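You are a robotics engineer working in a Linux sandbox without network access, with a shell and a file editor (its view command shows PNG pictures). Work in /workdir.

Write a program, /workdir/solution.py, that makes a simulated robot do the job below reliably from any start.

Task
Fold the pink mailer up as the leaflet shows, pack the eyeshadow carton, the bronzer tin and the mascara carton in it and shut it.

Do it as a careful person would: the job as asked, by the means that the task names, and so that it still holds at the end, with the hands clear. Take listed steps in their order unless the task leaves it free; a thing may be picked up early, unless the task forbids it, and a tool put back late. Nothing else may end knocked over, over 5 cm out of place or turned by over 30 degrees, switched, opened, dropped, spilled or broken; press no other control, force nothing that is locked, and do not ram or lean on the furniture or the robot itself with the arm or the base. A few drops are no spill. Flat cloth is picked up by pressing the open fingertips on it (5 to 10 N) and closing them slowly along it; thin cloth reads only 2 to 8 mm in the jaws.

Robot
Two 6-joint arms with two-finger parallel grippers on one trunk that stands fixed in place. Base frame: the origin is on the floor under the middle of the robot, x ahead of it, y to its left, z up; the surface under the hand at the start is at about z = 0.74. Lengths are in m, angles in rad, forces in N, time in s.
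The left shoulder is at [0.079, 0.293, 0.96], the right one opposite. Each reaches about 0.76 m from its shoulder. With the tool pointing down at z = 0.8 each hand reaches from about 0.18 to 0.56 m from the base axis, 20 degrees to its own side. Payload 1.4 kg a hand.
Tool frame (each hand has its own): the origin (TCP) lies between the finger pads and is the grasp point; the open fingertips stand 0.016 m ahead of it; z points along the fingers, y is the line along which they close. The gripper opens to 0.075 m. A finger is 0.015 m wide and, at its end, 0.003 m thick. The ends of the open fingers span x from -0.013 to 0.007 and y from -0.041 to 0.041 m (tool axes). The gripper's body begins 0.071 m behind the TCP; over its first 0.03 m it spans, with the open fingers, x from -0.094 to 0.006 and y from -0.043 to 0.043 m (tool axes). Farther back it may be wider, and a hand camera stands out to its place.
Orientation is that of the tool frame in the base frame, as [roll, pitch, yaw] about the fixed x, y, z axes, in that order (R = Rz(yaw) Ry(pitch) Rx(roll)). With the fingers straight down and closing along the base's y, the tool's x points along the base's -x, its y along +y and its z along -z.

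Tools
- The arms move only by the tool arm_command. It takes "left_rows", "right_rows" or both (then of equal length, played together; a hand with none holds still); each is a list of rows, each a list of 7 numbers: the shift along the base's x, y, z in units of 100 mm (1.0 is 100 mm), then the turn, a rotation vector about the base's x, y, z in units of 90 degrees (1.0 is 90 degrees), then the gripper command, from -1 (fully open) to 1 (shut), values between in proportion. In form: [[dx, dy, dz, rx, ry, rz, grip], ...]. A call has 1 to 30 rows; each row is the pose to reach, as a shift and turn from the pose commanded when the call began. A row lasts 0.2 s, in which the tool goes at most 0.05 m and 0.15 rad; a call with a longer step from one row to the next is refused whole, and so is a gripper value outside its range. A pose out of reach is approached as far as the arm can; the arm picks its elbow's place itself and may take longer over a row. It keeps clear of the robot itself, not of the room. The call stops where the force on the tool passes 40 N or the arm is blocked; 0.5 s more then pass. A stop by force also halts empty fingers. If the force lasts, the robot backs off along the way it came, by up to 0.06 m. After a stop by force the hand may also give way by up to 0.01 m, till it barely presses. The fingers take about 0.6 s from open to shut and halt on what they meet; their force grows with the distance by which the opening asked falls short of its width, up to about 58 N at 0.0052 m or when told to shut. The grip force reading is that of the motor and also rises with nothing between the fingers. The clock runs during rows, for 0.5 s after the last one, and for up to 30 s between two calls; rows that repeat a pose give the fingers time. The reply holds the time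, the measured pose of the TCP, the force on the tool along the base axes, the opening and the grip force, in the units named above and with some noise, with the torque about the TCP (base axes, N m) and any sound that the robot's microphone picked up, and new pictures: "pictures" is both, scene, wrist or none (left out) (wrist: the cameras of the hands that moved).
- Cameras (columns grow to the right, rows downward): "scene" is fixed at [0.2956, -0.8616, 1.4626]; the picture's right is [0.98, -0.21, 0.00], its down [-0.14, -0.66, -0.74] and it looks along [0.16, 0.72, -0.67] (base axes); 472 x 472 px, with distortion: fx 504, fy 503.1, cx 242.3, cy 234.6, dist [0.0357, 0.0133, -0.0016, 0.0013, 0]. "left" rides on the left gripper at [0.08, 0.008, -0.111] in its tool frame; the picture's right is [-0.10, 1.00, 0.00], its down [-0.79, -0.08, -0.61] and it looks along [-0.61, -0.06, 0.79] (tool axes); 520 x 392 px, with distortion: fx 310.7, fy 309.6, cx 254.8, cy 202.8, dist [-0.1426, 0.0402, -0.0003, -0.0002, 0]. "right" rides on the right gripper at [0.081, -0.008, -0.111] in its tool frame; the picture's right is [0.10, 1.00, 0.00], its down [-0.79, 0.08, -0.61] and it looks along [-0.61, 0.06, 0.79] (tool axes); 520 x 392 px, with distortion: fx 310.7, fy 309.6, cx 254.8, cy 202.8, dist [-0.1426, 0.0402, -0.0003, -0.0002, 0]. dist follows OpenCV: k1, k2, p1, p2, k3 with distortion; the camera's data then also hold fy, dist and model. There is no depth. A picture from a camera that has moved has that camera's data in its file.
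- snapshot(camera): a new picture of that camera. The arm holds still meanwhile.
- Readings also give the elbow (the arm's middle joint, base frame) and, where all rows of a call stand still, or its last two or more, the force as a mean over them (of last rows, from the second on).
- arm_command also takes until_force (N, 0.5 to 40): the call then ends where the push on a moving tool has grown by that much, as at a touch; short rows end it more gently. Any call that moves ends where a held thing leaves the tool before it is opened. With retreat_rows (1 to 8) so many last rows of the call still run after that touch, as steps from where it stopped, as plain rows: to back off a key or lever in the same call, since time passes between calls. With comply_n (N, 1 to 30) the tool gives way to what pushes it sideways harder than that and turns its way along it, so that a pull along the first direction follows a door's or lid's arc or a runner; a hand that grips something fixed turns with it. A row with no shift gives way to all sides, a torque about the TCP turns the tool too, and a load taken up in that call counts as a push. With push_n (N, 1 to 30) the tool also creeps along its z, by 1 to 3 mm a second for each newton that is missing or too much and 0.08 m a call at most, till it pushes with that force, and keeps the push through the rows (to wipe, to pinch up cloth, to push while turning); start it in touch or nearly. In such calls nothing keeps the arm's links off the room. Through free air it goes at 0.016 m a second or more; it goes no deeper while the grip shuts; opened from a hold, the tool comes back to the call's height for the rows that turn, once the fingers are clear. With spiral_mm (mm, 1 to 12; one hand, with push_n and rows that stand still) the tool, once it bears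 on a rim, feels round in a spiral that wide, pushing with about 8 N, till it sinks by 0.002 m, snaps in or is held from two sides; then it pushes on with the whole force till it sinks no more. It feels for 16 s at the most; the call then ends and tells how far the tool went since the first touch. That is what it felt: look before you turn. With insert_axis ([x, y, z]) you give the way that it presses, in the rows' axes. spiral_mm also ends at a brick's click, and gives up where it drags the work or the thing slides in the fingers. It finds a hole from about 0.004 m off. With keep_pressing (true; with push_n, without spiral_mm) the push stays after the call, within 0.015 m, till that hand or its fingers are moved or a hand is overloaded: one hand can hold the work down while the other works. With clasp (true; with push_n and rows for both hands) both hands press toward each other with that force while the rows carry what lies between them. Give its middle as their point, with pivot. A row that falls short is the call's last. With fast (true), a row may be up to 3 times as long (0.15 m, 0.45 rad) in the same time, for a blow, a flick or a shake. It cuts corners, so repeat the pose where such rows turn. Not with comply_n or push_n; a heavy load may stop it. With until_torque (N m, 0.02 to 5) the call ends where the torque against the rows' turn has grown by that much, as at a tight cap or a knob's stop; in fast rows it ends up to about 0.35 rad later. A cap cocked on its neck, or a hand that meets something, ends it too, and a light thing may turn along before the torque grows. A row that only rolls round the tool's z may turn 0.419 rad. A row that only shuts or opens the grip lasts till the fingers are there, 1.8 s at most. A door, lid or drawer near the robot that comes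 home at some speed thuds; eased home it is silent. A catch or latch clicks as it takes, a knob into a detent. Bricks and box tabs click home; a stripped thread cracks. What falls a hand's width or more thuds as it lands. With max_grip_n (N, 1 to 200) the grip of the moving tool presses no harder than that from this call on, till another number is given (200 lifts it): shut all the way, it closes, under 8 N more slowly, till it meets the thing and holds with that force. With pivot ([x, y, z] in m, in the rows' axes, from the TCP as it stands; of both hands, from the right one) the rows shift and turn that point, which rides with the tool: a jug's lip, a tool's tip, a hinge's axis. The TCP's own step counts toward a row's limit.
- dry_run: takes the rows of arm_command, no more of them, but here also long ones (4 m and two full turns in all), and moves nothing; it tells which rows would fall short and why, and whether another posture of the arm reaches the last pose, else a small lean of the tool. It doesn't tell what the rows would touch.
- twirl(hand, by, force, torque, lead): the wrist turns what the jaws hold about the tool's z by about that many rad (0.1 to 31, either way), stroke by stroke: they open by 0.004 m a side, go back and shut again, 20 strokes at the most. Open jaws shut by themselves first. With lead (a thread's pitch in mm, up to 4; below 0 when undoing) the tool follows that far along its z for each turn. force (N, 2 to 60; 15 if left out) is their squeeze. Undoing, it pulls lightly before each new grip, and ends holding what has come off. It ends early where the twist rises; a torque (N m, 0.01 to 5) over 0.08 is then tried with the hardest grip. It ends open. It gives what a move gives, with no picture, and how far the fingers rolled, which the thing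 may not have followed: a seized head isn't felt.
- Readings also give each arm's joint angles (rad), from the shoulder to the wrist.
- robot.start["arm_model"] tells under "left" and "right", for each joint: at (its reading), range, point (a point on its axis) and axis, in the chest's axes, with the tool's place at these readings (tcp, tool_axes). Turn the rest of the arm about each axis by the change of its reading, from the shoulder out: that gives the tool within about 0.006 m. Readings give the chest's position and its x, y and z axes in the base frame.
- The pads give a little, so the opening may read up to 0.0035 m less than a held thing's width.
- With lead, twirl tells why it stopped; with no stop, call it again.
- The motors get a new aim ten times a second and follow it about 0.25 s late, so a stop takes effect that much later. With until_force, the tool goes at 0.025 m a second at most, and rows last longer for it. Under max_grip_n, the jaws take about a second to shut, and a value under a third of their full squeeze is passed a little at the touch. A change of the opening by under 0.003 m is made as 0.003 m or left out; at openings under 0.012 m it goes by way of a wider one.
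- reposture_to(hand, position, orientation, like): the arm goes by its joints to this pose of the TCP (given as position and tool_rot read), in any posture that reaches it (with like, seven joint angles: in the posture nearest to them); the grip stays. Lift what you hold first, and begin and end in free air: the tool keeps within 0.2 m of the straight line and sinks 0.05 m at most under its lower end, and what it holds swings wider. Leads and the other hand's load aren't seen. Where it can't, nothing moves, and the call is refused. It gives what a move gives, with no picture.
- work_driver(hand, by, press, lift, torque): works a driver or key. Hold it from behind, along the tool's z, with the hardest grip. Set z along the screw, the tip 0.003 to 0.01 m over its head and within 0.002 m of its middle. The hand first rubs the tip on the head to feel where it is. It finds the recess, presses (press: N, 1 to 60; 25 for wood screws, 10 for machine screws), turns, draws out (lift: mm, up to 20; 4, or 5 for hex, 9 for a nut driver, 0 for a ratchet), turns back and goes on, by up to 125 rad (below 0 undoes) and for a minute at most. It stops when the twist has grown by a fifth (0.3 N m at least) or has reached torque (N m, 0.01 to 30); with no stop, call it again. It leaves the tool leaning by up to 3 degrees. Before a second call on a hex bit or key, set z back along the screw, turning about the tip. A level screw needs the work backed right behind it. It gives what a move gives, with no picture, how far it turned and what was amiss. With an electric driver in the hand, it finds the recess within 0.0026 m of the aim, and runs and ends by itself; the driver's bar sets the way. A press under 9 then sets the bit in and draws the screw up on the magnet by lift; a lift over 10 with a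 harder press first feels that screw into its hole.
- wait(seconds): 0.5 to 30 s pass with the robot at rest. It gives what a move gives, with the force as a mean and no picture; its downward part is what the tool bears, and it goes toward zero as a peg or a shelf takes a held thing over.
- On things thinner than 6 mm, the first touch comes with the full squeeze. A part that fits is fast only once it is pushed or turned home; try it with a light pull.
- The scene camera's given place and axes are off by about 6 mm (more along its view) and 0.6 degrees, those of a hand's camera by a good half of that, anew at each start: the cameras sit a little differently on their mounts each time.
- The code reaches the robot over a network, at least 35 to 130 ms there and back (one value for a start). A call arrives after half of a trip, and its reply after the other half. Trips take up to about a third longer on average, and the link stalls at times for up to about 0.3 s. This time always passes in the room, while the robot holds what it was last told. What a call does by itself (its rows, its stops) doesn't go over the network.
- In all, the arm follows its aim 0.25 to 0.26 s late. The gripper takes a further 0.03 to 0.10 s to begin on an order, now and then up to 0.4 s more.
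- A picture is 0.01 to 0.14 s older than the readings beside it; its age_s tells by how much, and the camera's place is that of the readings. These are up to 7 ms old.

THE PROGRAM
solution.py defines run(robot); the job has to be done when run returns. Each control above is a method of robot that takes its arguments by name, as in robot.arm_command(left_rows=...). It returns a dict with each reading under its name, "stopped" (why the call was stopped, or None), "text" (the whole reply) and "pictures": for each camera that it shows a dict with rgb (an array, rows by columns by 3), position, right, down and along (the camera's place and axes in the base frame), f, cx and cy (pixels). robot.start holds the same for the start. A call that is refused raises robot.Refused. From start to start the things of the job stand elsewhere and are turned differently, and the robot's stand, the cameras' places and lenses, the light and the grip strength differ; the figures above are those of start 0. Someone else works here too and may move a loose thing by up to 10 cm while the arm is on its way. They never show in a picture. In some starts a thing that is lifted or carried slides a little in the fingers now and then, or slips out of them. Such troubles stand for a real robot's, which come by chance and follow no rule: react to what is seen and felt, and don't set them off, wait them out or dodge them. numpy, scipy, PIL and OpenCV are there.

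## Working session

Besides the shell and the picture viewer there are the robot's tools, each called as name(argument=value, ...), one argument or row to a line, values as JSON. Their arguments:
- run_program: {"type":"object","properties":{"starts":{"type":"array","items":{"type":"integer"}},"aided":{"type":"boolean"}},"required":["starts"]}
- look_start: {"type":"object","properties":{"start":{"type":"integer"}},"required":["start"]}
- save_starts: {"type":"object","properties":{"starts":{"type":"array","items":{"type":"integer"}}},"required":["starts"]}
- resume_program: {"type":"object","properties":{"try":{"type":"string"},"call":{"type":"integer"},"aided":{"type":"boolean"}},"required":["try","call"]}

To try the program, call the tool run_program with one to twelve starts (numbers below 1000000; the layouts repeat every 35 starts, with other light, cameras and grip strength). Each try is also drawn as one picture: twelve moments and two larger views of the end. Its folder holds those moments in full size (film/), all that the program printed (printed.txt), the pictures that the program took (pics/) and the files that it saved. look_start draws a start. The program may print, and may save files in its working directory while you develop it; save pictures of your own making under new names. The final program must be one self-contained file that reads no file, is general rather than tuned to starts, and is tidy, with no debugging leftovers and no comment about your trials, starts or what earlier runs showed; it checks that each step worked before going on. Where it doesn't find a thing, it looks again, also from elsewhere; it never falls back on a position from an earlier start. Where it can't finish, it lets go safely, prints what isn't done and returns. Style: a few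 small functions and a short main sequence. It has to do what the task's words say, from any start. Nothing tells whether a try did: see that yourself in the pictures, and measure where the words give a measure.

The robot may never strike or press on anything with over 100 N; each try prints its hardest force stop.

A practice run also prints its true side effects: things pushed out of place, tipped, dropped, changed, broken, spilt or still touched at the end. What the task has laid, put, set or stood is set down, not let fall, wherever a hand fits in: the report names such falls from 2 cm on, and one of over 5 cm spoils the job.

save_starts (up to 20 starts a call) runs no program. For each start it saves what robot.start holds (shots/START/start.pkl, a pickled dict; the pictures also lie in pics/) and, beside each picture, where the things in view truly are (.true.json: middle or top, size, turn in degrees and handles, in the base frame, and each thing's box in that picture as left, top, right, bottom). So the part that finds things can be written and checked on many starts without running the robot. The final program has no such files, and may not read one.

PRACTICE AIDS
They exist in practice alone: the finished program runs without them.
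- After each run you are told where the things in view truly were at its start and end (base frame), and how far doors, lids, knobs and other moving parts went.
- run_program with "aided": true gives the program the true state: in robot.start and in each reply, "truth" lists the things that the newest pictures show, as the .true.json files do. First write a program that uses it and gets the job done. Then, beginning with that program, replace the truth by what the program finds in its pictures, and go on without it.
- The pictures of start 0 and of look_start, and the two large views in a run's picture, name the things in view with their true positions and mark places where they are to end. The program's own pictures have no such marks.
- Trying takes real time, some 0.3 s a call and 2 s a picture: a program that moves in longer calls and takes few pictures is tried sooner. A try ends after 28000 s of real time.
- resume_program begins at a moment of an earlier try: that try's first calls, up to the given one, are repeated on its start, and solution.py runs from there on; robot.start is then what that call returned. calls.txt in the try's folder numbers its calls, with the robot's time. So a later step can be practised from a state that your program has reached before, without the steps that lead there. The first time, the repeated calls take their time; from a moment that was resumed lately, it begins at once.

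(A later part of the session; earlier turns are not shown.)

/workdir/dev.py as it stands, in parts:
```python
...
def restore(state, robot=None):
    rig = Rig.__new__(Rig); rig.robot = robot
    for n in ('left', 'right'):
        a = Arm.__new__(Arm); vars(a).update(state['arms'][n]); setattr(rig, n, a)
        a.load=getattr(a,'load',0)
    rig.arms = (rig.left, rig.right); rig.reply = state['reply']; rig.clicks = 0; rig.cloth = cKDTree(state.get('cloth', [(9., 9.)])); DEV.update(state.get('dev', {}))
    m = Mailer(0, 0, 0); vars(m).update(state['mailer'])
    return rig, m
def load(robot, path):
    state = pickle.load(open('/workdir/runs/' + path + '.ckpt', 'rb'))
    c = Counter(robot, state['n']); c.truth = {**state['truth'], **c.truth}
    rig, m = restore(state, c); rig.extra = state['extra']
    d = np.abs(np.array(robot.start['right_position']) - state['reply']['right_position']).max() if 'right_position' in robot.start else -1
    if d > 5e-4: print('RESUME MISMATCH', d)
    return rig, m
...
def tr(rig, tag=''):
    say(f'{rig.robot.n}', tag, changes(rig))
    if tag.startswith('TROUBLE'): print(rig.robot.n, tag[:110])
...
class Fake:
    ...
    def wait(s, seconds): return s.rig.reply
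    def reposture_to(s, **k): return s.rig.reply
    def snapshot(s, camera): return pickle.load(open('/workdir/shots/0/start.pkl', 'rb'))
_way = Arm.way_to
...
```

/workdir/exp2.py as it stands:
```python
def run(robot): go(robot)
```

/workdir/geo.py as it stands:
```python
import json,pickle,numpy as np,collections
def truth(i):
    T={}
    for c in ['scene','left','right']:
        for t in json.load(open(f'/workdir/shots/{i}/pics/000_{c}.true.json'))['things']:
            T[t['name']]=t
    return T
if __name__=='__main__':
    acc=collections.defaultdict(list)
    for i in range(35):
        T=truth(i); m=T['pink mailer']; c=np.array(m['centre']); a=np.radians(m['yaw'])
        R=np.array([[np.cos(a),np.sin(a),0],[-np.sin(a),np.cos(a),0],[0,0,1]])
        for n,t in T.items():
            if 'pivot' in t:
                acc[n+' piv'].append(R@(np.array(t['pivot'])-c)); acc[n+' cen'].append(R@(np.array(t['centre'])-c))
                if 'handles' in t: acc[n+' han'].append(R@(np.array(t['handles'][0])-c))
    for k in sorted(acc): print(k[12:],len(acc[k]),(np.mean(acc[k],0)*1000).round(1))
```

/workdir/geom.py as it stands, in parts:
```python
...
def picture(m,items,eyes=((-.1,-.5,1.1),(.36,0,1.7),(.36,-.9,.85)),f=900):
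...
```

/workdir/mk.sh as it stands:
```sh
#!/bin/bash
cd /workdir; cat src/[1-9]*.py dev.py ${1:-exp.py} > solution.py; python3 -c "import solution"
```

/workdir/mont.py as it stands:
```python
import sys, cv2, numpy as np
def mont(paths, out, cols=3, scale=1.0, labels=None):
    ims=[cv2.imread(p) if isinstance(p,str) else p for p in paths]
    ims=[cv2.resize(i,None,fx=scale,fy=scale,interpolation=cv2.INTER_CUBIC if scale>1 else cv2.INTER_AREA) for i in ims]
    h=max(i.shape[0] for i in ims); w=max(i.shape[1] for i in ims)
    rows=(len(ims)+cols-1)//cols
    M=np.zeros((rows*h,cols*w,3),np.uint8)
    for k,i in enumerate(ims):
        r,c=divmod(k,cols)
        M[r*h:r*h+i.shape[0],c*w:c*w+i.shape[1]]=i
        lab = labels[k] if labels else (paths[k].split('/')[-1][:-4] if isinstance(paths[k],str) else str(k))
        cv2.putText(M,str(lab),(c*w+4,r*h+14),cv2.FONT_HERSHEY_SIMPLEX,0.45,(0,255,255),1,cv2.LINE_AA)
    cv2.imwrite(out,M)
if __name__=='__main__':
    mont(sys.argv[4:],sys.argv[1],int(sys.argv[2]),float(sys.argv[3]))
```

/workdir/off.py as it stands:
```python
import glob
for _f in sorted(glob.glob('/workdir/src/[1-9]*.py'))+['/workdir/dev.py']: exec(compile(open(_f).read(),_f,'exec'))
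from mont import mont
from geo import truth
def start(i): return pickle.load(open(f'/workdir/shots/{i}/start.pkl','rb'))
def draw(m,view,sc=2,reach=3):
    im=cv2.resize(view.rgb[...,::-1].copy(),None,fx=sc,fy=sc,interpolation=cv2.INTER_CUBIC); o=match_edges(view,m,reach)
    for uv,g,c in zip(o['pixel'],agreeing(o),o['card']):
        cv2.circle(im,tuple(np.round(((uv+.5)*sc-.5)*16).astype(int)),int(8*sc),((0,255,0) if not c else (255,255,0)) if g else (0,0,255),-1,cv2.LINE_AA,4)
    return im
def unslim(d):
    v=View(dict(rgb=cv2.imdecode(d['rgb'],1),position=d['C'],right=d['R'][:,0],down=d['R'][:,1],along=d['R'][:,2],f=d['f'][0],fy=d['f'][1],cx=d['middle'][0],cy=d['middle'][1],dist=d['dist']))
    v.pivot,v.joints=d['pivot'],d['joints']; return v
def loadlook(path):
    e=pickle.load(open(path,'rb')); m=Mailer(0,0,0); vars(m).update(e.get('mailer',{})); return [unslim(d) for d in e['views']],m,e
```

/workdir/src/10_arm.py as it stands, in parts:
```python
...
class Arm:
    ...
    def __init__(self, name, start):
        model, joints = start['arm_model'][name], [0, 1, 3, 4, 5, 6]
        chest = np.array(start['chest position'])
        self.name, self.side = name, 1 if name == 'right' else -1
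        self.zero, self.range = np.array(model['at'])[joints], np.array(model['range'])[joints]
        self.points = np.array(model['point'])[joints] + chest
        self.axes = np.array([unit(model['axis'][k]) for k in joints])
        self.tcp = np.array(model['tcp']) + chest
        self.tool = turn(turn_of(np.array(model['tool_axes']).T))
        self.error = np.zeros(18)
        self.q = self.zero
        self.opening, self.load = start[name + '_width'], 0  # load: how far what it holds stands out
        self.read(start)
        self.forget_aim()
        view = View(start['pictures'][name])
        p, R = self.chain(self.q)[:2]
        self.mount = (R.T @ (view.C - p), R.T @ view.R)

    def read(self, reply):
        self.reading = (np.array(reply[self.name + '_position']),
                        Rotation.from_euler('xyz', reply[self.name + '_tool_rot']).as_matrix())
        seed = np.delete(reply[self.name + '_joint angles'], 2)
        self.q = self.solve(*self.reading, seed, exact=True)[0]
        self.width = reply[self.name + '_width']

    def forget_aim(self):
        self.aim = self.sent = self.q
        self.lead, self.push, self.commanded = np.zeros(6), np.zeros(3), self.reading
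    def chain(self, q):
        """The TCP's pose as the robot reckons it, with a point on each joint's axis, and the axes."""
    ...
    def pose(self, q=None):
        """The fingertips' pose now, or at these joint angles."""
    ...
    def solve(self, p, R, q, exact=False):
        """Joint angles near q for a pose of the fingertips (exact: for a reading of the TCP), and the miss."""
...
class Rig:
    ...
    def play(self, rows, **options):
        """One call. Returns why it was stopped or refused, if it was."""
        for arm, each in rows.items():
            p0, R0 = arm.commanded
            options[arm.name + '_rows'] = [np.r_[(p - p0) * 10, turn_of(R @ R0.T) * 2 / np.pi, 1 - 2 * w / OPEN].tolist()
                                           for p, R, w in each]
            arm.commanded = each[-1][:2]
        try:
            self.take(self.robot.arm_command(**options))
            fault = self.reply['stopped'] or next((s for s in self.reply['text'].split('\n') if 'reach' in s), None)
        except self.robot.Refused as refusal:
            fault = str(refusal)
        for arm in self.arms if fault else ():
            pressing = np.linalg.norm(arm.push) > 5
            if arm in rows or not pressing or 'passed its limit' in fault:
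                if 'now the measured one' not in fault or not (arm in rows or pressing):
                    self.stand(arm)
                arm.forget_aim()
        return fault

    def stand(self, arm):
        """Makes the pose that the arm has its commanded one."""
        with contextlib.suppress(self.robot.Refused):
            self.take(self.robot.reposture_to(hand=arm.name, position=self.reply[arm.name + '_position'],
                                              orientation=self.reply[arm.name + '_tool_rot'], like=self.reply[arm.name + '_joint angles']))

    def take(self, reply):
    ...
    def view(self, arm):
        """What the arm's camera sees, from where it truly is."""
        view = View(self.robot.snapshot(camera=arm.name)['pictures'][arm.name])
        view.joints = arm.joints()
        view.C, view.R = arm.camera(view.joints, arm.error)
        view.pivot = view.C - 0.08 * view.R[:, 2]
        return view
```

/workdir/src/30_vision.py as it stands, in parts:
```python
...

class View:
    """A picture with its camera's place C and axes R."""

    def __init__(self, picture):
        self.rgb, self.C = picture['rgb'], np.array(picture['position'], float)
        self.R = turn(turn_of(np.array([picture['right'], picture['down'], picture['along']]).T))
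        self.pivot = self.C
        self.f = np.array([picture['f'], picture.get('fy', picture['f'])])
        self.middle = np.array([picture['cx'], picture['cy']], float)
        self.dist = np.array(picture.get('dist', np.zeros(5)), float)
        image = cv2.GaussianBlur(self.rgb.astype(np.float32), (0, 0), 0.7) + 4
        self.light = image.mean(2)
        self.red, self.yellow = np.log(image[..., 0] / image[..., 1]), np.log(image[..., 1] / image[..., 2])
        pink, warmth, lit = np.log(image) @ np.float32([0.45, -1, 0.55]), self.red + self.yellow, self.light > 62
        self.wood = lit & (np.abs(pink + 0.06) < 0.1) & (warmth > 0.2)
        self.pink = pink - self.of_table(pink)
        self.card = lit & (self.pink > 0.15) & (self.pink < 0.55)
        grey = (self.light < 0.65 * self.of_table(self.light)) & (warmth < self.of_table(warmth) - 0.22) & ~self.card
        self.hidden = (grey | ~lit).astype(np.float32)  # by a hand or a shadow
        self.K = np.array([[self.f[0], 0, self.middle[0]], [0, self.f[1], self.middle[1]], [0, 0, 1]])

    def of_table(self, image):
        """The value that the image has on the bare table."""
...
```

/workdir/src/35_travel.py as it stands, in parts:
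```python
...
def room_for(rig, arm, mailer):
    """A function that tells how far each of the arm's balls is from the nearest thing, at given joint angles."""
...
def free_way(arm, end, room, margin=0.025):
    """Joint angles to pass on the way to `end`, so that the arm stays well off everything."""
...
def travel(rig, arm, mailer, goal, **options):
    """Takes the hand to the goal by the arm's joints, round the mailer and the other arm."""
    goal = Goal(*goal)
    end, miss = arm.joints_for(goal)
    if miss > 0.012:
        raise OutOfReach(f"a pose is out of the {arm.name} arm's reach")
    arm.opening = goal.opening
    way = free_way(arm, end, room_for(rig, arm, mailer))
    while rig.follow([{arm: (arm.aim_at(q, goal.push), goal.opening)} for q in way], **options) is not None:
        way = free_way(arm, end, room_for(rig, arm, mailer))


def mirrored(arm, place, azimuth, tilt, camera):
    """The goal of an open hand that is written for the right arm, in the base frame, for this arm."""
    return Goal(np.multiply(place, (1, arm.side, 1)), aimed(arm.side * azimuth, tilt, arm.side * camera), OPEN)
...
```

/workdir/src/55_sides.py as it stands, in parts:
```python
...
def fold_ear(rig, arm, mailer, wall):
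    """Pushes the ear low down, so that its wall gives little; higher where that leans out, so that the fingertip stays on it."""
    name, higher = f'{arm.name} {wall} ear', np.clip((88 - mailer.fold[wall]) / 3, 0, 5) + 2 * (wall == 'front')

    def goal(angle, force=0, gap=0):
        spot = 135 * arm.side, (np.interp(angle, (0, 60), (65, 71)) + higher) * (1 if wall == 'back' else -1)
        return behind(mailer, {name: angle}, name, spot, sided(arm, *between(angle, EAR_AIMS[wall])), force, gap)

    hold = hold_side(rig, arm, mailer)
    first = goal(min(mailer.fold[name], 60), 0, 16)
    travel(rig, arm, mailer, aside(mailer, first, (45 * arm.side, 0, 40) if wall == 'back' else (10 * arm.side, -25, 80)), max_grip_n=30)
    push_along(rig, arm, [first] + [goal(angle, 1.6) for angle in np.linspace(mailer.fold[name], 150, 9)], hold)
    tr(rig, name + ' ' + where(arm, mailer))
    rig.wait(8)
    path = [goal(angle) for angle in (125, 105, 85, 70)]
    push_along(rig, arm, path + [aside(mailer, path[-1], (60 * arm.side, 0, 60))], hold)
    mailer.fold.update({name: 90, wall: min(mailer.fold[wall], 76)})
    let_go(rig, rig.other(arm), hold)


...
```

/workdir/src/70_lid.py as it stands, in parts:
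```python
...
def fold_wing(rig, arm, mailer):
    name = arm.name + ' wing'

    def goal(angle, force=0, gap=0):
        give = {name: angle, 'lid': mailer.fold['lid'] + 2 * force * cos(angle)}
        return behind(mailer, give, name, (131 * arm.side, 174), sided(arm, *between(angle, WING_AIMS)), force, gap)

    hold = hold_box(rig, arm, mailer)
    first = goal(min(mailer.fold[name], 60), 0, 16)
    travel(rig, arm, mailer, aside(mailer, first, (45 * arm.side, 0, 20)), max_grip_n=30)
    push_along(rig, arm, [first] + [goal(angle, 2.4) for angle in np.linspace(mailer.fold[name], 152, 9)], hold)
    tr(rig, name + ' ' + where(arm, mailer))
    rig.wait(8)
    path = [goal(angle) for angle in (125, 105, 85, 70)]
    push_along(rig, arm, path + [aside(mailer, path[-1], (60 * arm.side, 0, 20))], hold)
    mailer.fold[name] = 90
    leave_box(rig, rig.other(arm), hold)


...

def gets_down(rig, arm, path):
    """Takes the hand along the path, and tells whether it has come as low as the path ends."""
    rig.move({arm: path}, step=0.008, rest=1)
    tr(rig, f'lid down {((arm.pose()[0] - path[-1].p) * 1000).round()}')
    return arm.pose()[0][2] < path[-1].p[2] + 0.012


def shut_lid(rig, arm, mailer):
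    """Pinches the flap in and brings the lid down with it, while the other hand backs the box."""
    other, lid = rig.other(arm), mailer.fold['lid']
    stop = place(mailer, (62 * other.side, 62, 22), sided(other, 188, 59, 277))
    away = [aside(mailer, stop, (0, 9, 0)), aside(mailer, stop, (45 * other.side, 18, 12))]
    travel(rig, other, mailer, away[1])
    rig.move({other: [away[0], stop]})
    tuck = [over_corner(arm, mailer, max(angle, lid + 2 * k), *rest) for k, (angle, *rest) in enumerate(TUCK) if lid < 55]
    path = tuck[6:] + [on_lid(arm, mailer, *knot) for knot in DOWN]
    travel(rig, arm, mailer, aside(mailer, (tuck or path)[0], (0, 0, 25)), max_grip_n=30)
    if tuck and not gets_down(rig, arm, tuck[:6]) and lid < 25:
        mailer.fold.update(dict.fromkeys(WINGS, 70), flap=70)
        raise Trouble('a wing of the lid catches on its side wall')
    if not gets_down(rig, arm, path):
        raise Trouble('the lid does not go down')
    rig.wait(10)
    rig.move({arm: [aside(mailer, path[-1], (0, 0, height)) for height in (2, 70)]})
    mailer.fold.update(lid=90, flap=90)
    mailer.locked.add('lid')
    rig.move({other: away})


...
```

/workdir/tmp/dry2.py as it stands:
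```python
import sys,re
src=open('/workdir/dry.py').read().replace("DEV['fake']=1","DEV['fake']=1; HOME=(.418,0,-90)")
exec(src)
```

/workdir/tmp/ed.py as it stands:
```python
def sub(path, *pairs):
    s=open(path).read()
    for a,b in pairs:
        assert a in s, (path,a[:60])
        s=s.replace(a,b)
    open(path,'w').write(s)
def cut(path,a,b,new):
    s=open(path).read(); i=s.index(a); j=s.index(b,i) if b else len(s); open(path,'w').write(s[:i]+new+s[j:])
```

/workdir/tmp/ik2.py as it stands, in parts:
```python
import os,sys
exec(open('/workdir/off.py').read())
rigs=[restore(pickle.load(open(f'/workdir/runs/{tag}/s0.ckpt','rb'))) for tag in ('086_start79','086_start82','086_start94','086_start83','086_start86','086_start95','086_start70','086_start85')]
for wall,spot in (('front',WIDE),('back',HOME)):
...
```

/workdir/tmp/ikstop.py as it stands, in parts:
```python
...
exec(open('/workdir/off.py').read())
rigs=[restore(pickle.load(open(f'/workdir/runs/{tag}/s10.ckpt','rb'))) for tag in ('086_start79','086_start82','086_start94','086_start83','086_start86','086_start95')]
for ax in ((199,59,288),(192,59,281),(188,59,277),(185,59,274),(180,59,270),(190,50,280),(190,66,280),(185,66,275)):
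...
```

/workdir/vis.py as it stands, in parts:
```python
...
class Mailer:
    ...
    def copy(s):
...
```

View /workdir/tmp/v.png

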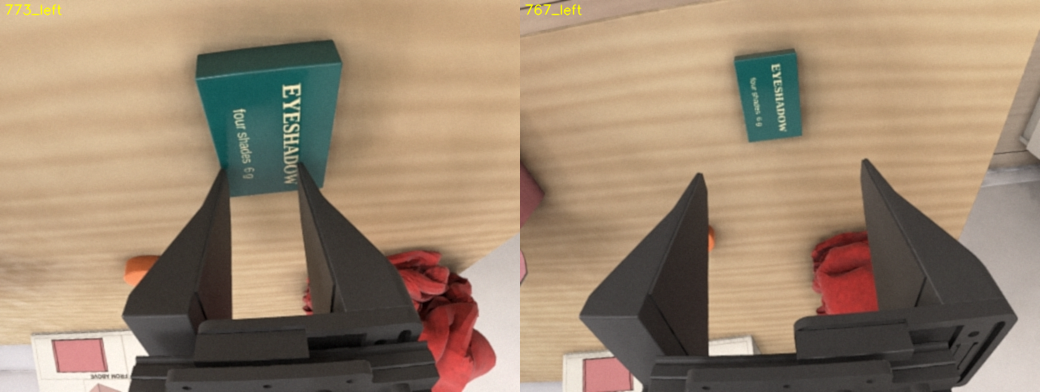

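```bash
cd /workdir; grep -n "FAULT\|TROUBLE\|seated\|rolled\|^[0-9]* G[0-9]" runs/090_start116/log.txt | cut -c1-330; python3 - <<'E'
import os
exec(open('/workdir/off.py').read())
import re
# lag of each parked arm behind its aim at the last checkpoints, against force stops in that run
for d in sorted(glob.glob('runs/0[789][0-9]_start*')):
    if not os.path.exists(d+'/s10.ckpt') or not os.path.exists(d+'/s0.ckpt'): continue
    log=open(d+'/log.txt').read(); n=len(re.findall('FAULT.*passed its limit',log))
    rig,m=restore(pickle.load(open(d+'/s10.ckpt','rb')))
    print(d[5:].replace('_start','/'),n,*[round(float(np.linalg.norm(a.chain(a.q)[0]-a.chain(a.aim)[0])*1000)) for a in rig.arms],end=' | ')
rig,m=restore(pickle.load(open('runs/090_start105/s7.ckpt','rb'))); a=rig.left
q=a.solve(np.array([0.3775,0.3799,0.7739]),Rotation.from_euler('xyz',[3.033,0.311,3.067]).as_matrix(),np.array([.3,.6,1.4,.8,1.57,0]),exact=True)[0]
print('\ntips at',a.pose(q)[0].round(4))
E
```

```text
53:314 rolled w35.0 l[-81.  16.  20.] e[6. 0. 3.] FW=86 LBE=89 LFE=91 LIW=65 LOW=89 LWT=92 eyes=432,309,8,5,0
54:320 G18 w8.9 a89.9 b70.3 u92.0 z1.4 c0 | w18.1 a89.9 b69.3 u90.5 z1.5 c0 l[-91.  16.  21.] e[ 0. -0.  1.] LIW=110 LWT=69
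55:322 FAULT stopped in row 13 (left hand): the force on the tool passed its limit at 41 N (the readings are from after the stop); the commanded pose is now the measured one [[0.58, 0.61, 2.02, 0.03, 1.94, 0.4]]
56:326 FAULT stopped in row 13 (left hand): the force on the tool passed its limit at 43 N (the readings are from after the stop); the commanded pose is now the measured one [[0.56, 0.62, 2.01, 0.07, 1.86, 0.41]]
57:326 G7 w8.7 a90.1 b73.0 u92.0 z1.0 c0 | w8.7 a90.3 b80.3 u92.1 z0.2 c2 | seated w17.9 a90.3 b88.3 u91.4 z-0.7 c2 l[-93.   8.  10.] e[0. 0. 0.] @419,5,0,-90,0 BW=88 FW=88 LIW=92 LWT=88
59:336 FAULT stopped in row 8 (left hand): the force on the tool passed its limit at 45 N (the readings are from after the stop); the commanded pose is now the measured one [[0.57, 0.57, 1.69, 0.78, 1.47, -1.0]]
60:336 TROUBLE stopped in row 8 (left hand): the force on the tool passed its limit at 45 N (the readings are from after the stop); the commanded pose is now the measured one @417,8,0,-89,0 LIW=87 LWT=93
62:355 rolled w32.7 r[84. 16. 21.] e[-3. -0.  4.] lid=-2 RFE=90 RIW=58 ROW=90 RWT=99
63:363 G32 w8.7 a90.0 b70.5 u92.1 z1.3 c2 | w18.6 a89.9 b69.3 u90.5 z1.5 c2 r[91. 17. 23.] e[0. 1. 3.] RBE=90 RIW=110 RWT=69
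64:371 G14 w9.1 a90.1 b74.0 u92.1 z0.9 c2 | w9.1 a90.3 b90.9 u92.1 z-1.0 c4 | seated w18.1 a89.6 b90.9 u92.0 z-1.0 c4 r[95.  8.  8.] e[ 1. -8. -2.] @419,7,0,-89,0 RIW=89 RWT=91
074/1 0 3 2 | 074/27 0 2 3 | 074/31 2 1 5 | 074/6 0 1 2 | 075/2 0 1 1 | 075/3 1 1 6 | 075/5 1 3 1 | 075/51 0 3 1 | 075/60 0 1 3 | 075/7 1 2 7 | 075/8 0 3 3 | 076/11 2 1 3 | 076/13 4 3 19 | 076/14 0 1 3 | 076/18 0 1 2 | 076/20 1 1 7 | 076/21 0 4 1 | 076/39 0 2 2 | 076/44 0 3 1 | 076/50 0 1 2 | 086/70 1 1 2 | 086/79 0 2 2 | 086/82 3 8 2 | 086/83 0 3 4 | 086/85 1 5 4 | 086/86 0 3 3 | 086/94 0 2 2 | 086/95 0 2 3 | 090/105 0 0 4 | 090/116 3 5 1 | 
tips at [0.3854 0.3678 0.7597]
```

```bash
cd /workdir; cat > tmp/e1.py <<'E'
exec(open('tmp/ed.py').read())
sub('src/10_arm.py',('''        self.read(start)
        self.forget_aim()
''','''        self.in_step = True  # whether `commanded` is exactly what the robot holds as its commanded pose
        self.read(start)
        self.forget_aim()
'''),('''            pressing = np.linalg.norm(arm.push) > 5
''','''            pressing, arm.in_step = np.linalg.norm(arm.push) > 5, False
'''),('''                    self.stand(arm)
''','''                    self.command(arm, arm.q)
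'''),('''    def stand(self, arm):
        """Makes the pose that the arm has its commanded one."""
        with contextlib.suppress(self.robot.Refused):
            self.take(self.robot.reposture_to(hand=arm.name, position=self.reply[arm.name + '_position'],
                                              orientation=self.reply[arm.name + '_tool_rot'], like=self.reply[arm.name + '_joint angles']))
''','''    def command(self, arm, q):
        """Makes the pose at these joint angles the arm's commanded one, outright. Returns whether that has worked."""
        p, R = arm.chain(q)[:2]
        try:
            self.take(self.robot.reposture_to(hand=arm.name, position=p.tolist(), like=np.insert(q, 2, 0).tolist(),
                                              orientation=Rotation.from_matrix(R).as_euler('xyz').tolist()))
        except self.robot.Refused:
            return False
        return not self.reply['stopped']
'''))
sub('src/35_travel.py',('''        way = free_way(arm, end, room_for(rig, arm, mailer))


def mirrored''','''        way = free_way(arm, end, room_for(rig, arm, mailer))
    if not arm.in_step:  # rows are relative, so what a stop has left unknown would stay as an offset
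        arm.in_step = rig.command(arm, arm.sent)
        tr(rig, f'in step {arm.name} {arm.in_step} {((arm.chain(arm.q)[0] - arm.chain(arm.aim)[0]) * 1000).round()}')


def mirrored'''))
sub('dev.py',("a.load=getattr(a,'load',0)","a.load=getattr(a,'load',0); a.in_step=getattr(a,'in_step',False)"))
E
python3 tmp/e1.py; grep -n "stand(" src/*.py dev.py; grep -n -A8 "^class Fake" dev.py | cut -c1-170
python3 - <<'E'
import glob,re,os,cv2,numpy as np
W=[]
for d in sorted(glob.glob('runs/0[789][0-9]_start*')):
    if not os.path.exists(d+'/s11.ckpt') or not os.path.exists(d+'/s0.ckpt'): continue
    log=open(d+'/log.txt').read(); n=len(re.findall('FAULT.*passed its limit',log)); pre=log.split('# shutting')[0]
    W.append((n>0,[int(re.findall(r' %s=(-?\d+)'%k,pre)[-1]) for k in ('LLW','RLW')]))
for s in (False,True): print('stops' if s else 'clean',sorted(w[1][0] for w in W if w[0]==s),sorted(w[1][1] for w in W if w[0]==s))
S={}
for f in glob.glob('runs/*/pics/000_*.png')+glob.glob('shots/*/pics/000_*.png'):
    k=re.search(r'(\d+)/pics/000_(\w+)',f).groups()
    if k in S or k[1]=='scene': continue
    im=cv2.imread(f)[...,::-1].astype(float)+4; p=np.log(im)@[.45,-1,.55]; wood=(im.mean(2)>62)&(abs(p+.06)<.1)&(np.log(im[...,0]/im[...,2])>.2)
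    S[k]=np.median(im[wood][:,0])-4
v=np.sort(list(S.values())); print(len(v),np.percentile(v,[0,2,10,50,90,95,98,100]).round(),sorted(S.items(),key=lambda e:-e[1])[:7])
E
```

```text
103:class Fake:
104-    "an ideal robot, for checking code and reach offline"
105-    class Refused(Exception): pass
106-    def __init__(s, rig):
107-        s.rig, s.n, s.truth, s.t = rig, 0, __import__('collections').defaultdict(lambda: dict(now=0)), 0; s.cmd = {a.name: a.commanded for a in rig.arms}; s.w = {a.na
108-    def arm_command(s, **kw):
109-        s.n += 1; r = dict(s.rig.reply, stopped=None, text=''); n = 0
110-        for a in s.rig.arms:
111-            rows = kw.get(a.name + '_rows')
clean [89, 90, 91, 91, 92, 93, 93, 93, 93, 93, 93, 93, 93, 93, 94, 94, 94, 95] [88, 89, 90, 90, 91, 92, 92, 92, 92, 93, 93, 93, 93, 93, 93, 94, 95, 96]
stops [90, 90, 91, 92, 92, 92, 92, 93, 96] [91, 91, 91, 92, 92, 92, 92, 93, 93]
144 [131. 134. 142. 170. 189. 193. 215. 254.] [(('106', 'left'), np.float64(254.0)), (('58', 'right'), np.float64(223.0)), (('109', 'left'), np.float64(219.0)), (('116', 'left'), np.float64(214.0)), (('85', 'left'), np.float64(209.0)), (('85', 'right'), np.float64(203.0)), (('10', 'left'), np.float64(195.0))]
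```

```bash
cd /workdir; cat > tmp/e1.py <<'E'
exec(open('tmp/ed.py').read())
sub('src/30_vision.py',('''        self.pink = pink - self.of_table(pink)
''','''        if self.of_table(image[..., 0]) > 225:  # overexposed: green and blue tell how much red is cut off on card and wood
            clipped = (image[..., 0] > 250) & ((image[..., 1] < 244) | (self.yellow > 0.15))
            pink += 0.45 * clipped * np.maximum(0.35 - 0.65 * self.yellow - self.red, 0)
        self.pink = pink - self.of_table(pink)
'''))
sub('src/70_lid.py',("np.linspace(mailer.fold[name], 152, 9)","np.linspace(mailer.fold[name], 150, 9)"),
 ('''def gets_down(rig, arm, path):
    """Takes the hand along the path, and tells whether it has come as low as the path ends."""''','''def gets_down(rig, arm, path, within):
    """Takes the hand along the path, and tells whether it has come about as low as the path ends."""'''),
 ("path[-1].p[2] + 0.012","path[-1].p[2] + within"),("gets_down(rig, arm, tuck[:6])","gets_down(rig, arm, tuck[:6], 0.012)"),("gets_down(rig, arm, path):\n        raise","gets_down(rig, arm, path, 0.005):\n        raise"))
s=open('dev.py').read()
if 'def reposture_to' not in s:
    s=s.replace("    def snapshot(s, camera): return pickle","    def reposture_to(s, **kw): return dict(s.rig.reply, stopped=None)\n    def snapshot(s, camera): return pickle"); open('dev.py','w').write(s)
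E
python3 tmp/e1.py; grep -h "lid down" runs/0[89]*/log.txt | grep "lid=9" | grep -o "\[.*\]" | tr '\n' ' '; echo; cat ev.py | cut -c1-220
cat > tmp/m106.py <<'E'
exec(open('/workdir/off.py').read())
import json
out=[]
for f in sorted(glob.glob('runs/089_start106/pics/*left.png'))[2:14:2]:
    d=json.load(open(f[:-3]+'json')); d['rgb']=cv2.imread(f)[...,::-1]; v=View(d)
    out.append(cv2.resize(np.dstack([v.hidden*255,v.card*255.,np.clip(v.pink*700,0,255)]).astype(np.uint8),(260,196)))
cv2.imwrite('tmp/v.png',np.hstack(out))
E
python3 tmp/m106.py
```

```text
[ 7. -4. -2.] [ 4. -6. -3.] [ 4. -7. -2.] [14. -3. -1.] [ 7. -5. -1.] [ 8. -5. -1.] [10. -5. -2.] [ 5. -8. -2.] [ 4. -7. -2.] [ 6. -6. -3.] [ 7. -5. -1.] 
# tracker errors on logged looks: python3 ev.py 'runs/070*/look*' ...
import sys; exec(open('/workdir/off.py').read())
from multiprocessing import Pool
cv2.setNumThreads(1)
def one(f):
    vs,m,e=loadlook(f); m0=copy.deepcopy(m)
    if not e.get('frame'): return None
    t=time.time(); track(m,vs,e['creases']); t=time.time()-t; T=e['truth']; out=[]; p=T['pink mailer']
    d=(m.centre[:2]+e['frame'][0]-p['centre'][:2])*1000; y=wrapped(m.yaw-p['yaw'])
    if np.abs(d).max()>6.5 or abs(y)>2.5: out.append('pos %.0f,%.0f,%.1f'%(*d,y))
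    for n in m.loose-{'floor'}:
        q=T.get(tname(n))
        if q and e['n']-q['n']<3 and abs(m.fold[n]-q['now'])>(5 if n in e['creases'] else 9): out.append(f"{'*' if n in e['creases'] else ''}{short(tname(n))}:{m0.fold[n]:.0f}>{m.fold[n]:.0f}/{q['now']:.0f}")
    return f[5:-4].replace('_start','_').replace('look0',''),t,' '.join(out)
fs=[f for g in sys.argv[1:] for f in sorted(glob.glob(g))]
with Pool(int(os.environ.get("NP",2))) as P: R=[r for r in P.map(one,fs,4) if r]
for r in R:
    if r[2]: print(r[0],r[2])
print(len(R),'looks, mean time',np.mean([r[1] for r in R]).round(2))
```

View /workdir/tmp/v.png

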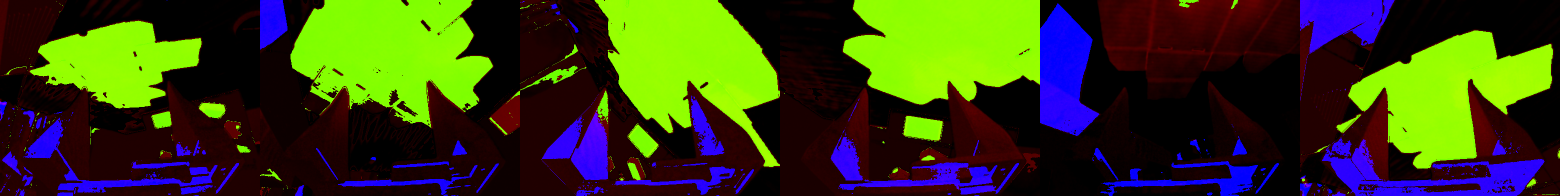

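```bash
cd /workdir; cat > tmp/e1.py <<'E'
exec(open('tmp/ed.py').read())
sub('src/30_vision.py',('''        if self.of_table(image[..., 0]) > 225:  # overexposed: green and blue tell how much red is cut off on card and wood
            clipped = (image[..., 0] > 250) & ((image[..., 1] < 244) | (self.yellow > 0.15))
            pink += 0.45 * clipped * np.maximum(0.35 - 0.65 * self.yellow - self.red, 0)
''',''),('''class View:
    """A picture with its camera's place C and axes R."""

    def __init__(self, picture):
''','''def developed(rgb, exposure):
    """The picture at the usual exposure. Where too much light has cut off the red of card or wood, green and blue tell it."""
    image = cv2.GaussianBlur(rgb.astype(np.float32), (0, 0), 0.7)
    red, green, blue = np.moveaxis(image + 1, 2, 0)
    if exposure > 1.3:
        cut_off = (red > 247) & ((green < 242) | (green > 1.16 * blue))
        image[..., 0] = np.maximum(image[..., 0], cut_off * 1.42 * green * (blue / green) ** 0.65)
    return image / np.float32(exposure) + 4


def exposure_of(picture):
    """How much brighter than usual a camera shows the table, in the part of its picture that is free of fingers."""
    green = picture['rgb'][:160, :, 1][View(picture).wood[:160]]
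    return np.clip(np.percentile(green, 70) / 150, 0.6, 1.8) if green.size > 1000 else 1


class View:
    """A picture with its camera's place C and axes R."""

    def __init__(self, picture, exposure=1):
'''),("        image = cv2.GaussianBlur(self.rgb.astype(np.float32), (0, 0), 0.7) + 4\n","        image = developed(self.rgb, exposure)\n"))
E
python3 tmp/e1.py; cat > tmp/expo.py <<'E'
exec(open('/workdir/off.py').read())
import json
def pic(f): d=json.load(open(f[:-3]+'json')); d['rgb']=cv2.imread(f)[...,::-1].copy(); return d
rows=[]
for d in sorted(glob.glob('runs/089*')+glob.glob('runs/086*')+glob.glob('runs/078*')+glob.glob('runs/076*')):
    for c in ('left','right'):
        fs=sorted(glob.glob(d+f'/pics/*_{c}.png'))
        if len(fs)<20: continue
        rows.append((d[5:].replace('_start','/')+c[0],exposure_of(pic(fs[0])),exposure_of(pic(fs[1])),*np.percentile([exposure_of(pic(f)) for f in fs[2::6]],[15,50,85])))
A=np.array([r[1:] for r in rows])
print('start/median',np.percentile(A[:,0]/A[:,3],[0,5,25,50,75,95,100]).round(2),'lookout/median',np.percentile(A[:,1]/A[:,3],[0,5,25,50,75,95,100]).round(2))
print('within-run spread',np.median(A[:,2]/A[:,3]).round(2),np.median(A[:,4]/A[:,3]).round(2),'medians',np.percentile(A[:,3],[0,5,25,50,75,95,100]).round(2))
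for r in sorted(rows,key=lambda r:r[4])[:3]+sorted(rows,key=lambda r:r[4])[-6:]: print(r[0],np.round(r[1:],2))
E
python3 tmp/expo.py; grep -n "\.rgb" src/*.py
```

```text
start/median [0.84 0.91 0.95 0.98 1.02 1.12 1.24] lookout/median [0.88 0.92 0.95 1.   1.04 1.1  1.15]
within-run spread 0.95 1.05 medians [0.77 0.85 0.97 1.06 1.12 1.26 1.61]
086/70l [0.89 0.78 0.75 0.77 0.82]
076/14r [0.79 0.83 0.77 0.8  0.82]
086/95r [0.82 0.87 0.78 0.83 0.85]
076/44r [1.15 1.36 1.11 1.24 1.3 ]
086/85l [1.31 1.25 1.14 1.27 1.29]
086/85r [1.29 1.36 1.2  1.27 1.34]
078/58r [1.59 1.17 1.23 1.28 1.31]
089/109l [1.43 1.35 1.26 1.29 1.38]
089/106l [1.55 1.61 1.59 1.61 1.68]
src/30_vision.py:25:        self.rgb, self.C = picture['rgb'], np.array(picture['position'], float)
src/30_vision.py:31:        image = developed(self.rgb, exposure)
```

```bash
cd /workdir; cat > tmp/e1.py <<'E'
exec(open('tmp/ed.py').read())
sub('src/30_vision.py',("if exposure > 1.3:","if exposure > 1.22:"),("np.percentile(green, 70) / 150, 0.6, 1.8)","np.percentile(green, 70) / 160, 0.55, 1.8)"),
 ("        self.rgb, self.C = picture['rgb'], np.array(picture['position'], float)\n","        self.rgb, self.C = picture['rgb'], np.array(picture['position'], float)\n"))
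sub('src/10_arm.py',('''        view = View(start['pictures'][name])
''','''        view, self.exposures = View(start['pictures'][name]), [exposure_of(start['pictures'][name])]
'''),('''        view = View(self.robot.snapshot(camera=arm.name)['pictures'][arm.name])
''','''        picture = self.robot.snapshot(camera=arm.name)['pictures'][arm.name]
        arm.exposures.append(exposure_of(picture))
        view = View(picture, np.median(arm.exposures))
'''))
sub('dev.py',("a.in_step=getattr(a,'in_step',False)","a.in_step=getattr(a,'in_step',False); a.exposures=getattr(a,'exposures',[])"))
sub('off.py',('''def unslim(d):
    v=View(dict(rgb=cv2.imdecode(d['rgb'],1),position=d['C'],right=d['R'][:,0],down=d['R'][:,1],along=d['R'][:,2],f=d['f'][0],fy=d['f'][1],cx=d['middle'][0],cy=d['middle'][1],dist=d['dist']))
''','''def unslim(d,target=0):
    p=dict(rgb=cv2.imdecode(d['rgb'],1),position=d['C'],right=d['R'][:,0],down=d['R'][:,1],along=d['R'][:,2],f=d['f'][0],fy=d['f'][1],cx=d['middle'][0],cy=d['middle'][1],dist=d['dist'])
    if target: p['rgb']=np.clip(p['rgb']*(target/exposure_of(p)),0,255).astype(np.uint8)
    v=View(p,1 if os.environ.get('RAW') else exposure_of(p))
'''),("[unslim(d) for d in e['views']]","[unslim(d,float(t)) for d,t in zip(e['views'],os.environ.get('EXPO','0,0').split(','))]"))
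E
python3 tmp/e1.py; G="runs/086_start70/look* runs/086_start85/look* runs/090_start105/look* runs/076_start14/look*"; set -f
for cfg in "RAW=1" "X=1" "EXPO=1.55,0" "EXPO=0,1.55" "EXPO=0.6,0.6"; do echo "== $cfg"; env $cfg python3 ev.py $G > tmp/o.txt; grep -c . tmp/o.txt; tail -9 tmp/o.txt | cut -c1-70 | tr '\n' ';'; echo; done
```

```text
== RAW=1
20
076_14/260 LFE:93>94/82;076_14/271 LFE:94>93/82 RFE:97>97/75 *RBE:90>101/94;076_14/282 LFE:93>93/82 RFE:97>96/75;076_14/293 LFE:93>95/82 RFE:96>96/75;076_14/301 LFE:95>96/82 RFE:96>95/77;076_14/312 LFE:96>95/82 RFE:95>93/77;076_14/320 LFE:95>93/82 RFE:93>93/77;076_14/330 LFE:93>92/82 RFE:93>89/77;133 looks, mean time 3.14;
== X=1
18
076_14/260 LFE:93>94/82;076_14/271 LFE:94>93/82 RFE:97>97/75 *RBE:90>101/94;076_14/282 LFE:93>93/82 RFE:97>96/75;076_14/293 LFE:93>95/82 RFE:96>96/75;076_14/301 LFE:95>96/82 RFE:96>95/77;076_14/312 LFE:96>95/82 RFE:95>93/77;076_14/320 LFE:95>93/82 RFE:93>92/77;076_14/330 LFE:93>92/82 RFE:93>89/77;133 looks, mean time 3.01;
== EXPO=1.55,0
Still running in the background as job /tmp/bash_jobs.1000/4d5a1a7af6f3 (pid 19811).
```

```bash
cd /workdir; tail -n +7 /tmp/bash_jobs.1000/4d5a1a7af6f3/stdout | cut -c1-120; grep -v "076_14" tmp/o.txt | cut -c1-90 | head -12
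python3 dry2.py 9 10 086_82; ./mk.sh exp2.py
```

```text
== EXPO=1.55,0
21
076_14/260 LFE:93>94/82;076_14/271 *RBE:90>101/94 RFE:97>96/75;076_14/282 RFE:97>96/75 LFE:93>92/82;076_14/293 RFE:96>96
== EXPO=0,1.55
25
076_14/271 *RBE:90>106/94 RFE:97>97/75 LFE:94>94/82;076_14/282 RFE:97>96/75 LFE:93>93/82;076_14/293 RFE:96>96/75 LFE:93>
== EXPO=0.6,0.6
18
076_14/260 LFE:93>94/82;076_14/271 *RBE:90>101/94 LFE:94>94/82 RFE:97>97/75;076_14/282 LFE:93>93/82 RFE:97>96/75;076_14/
086_70/261 LFE:93>86/75
086_85/282 LFE:94>87/76 *LBE:90>108/100
086_85/323 LFE:84>85/76
086_85/334 LFE:85>85/76
090_105/215 *RFE:90>97/92
090_105/236 LFE:95>89/76
090_105/247 *RBE:90>98/92
090_105/477 *LLW:89>89/95
133 looks, mean time 2.86
```

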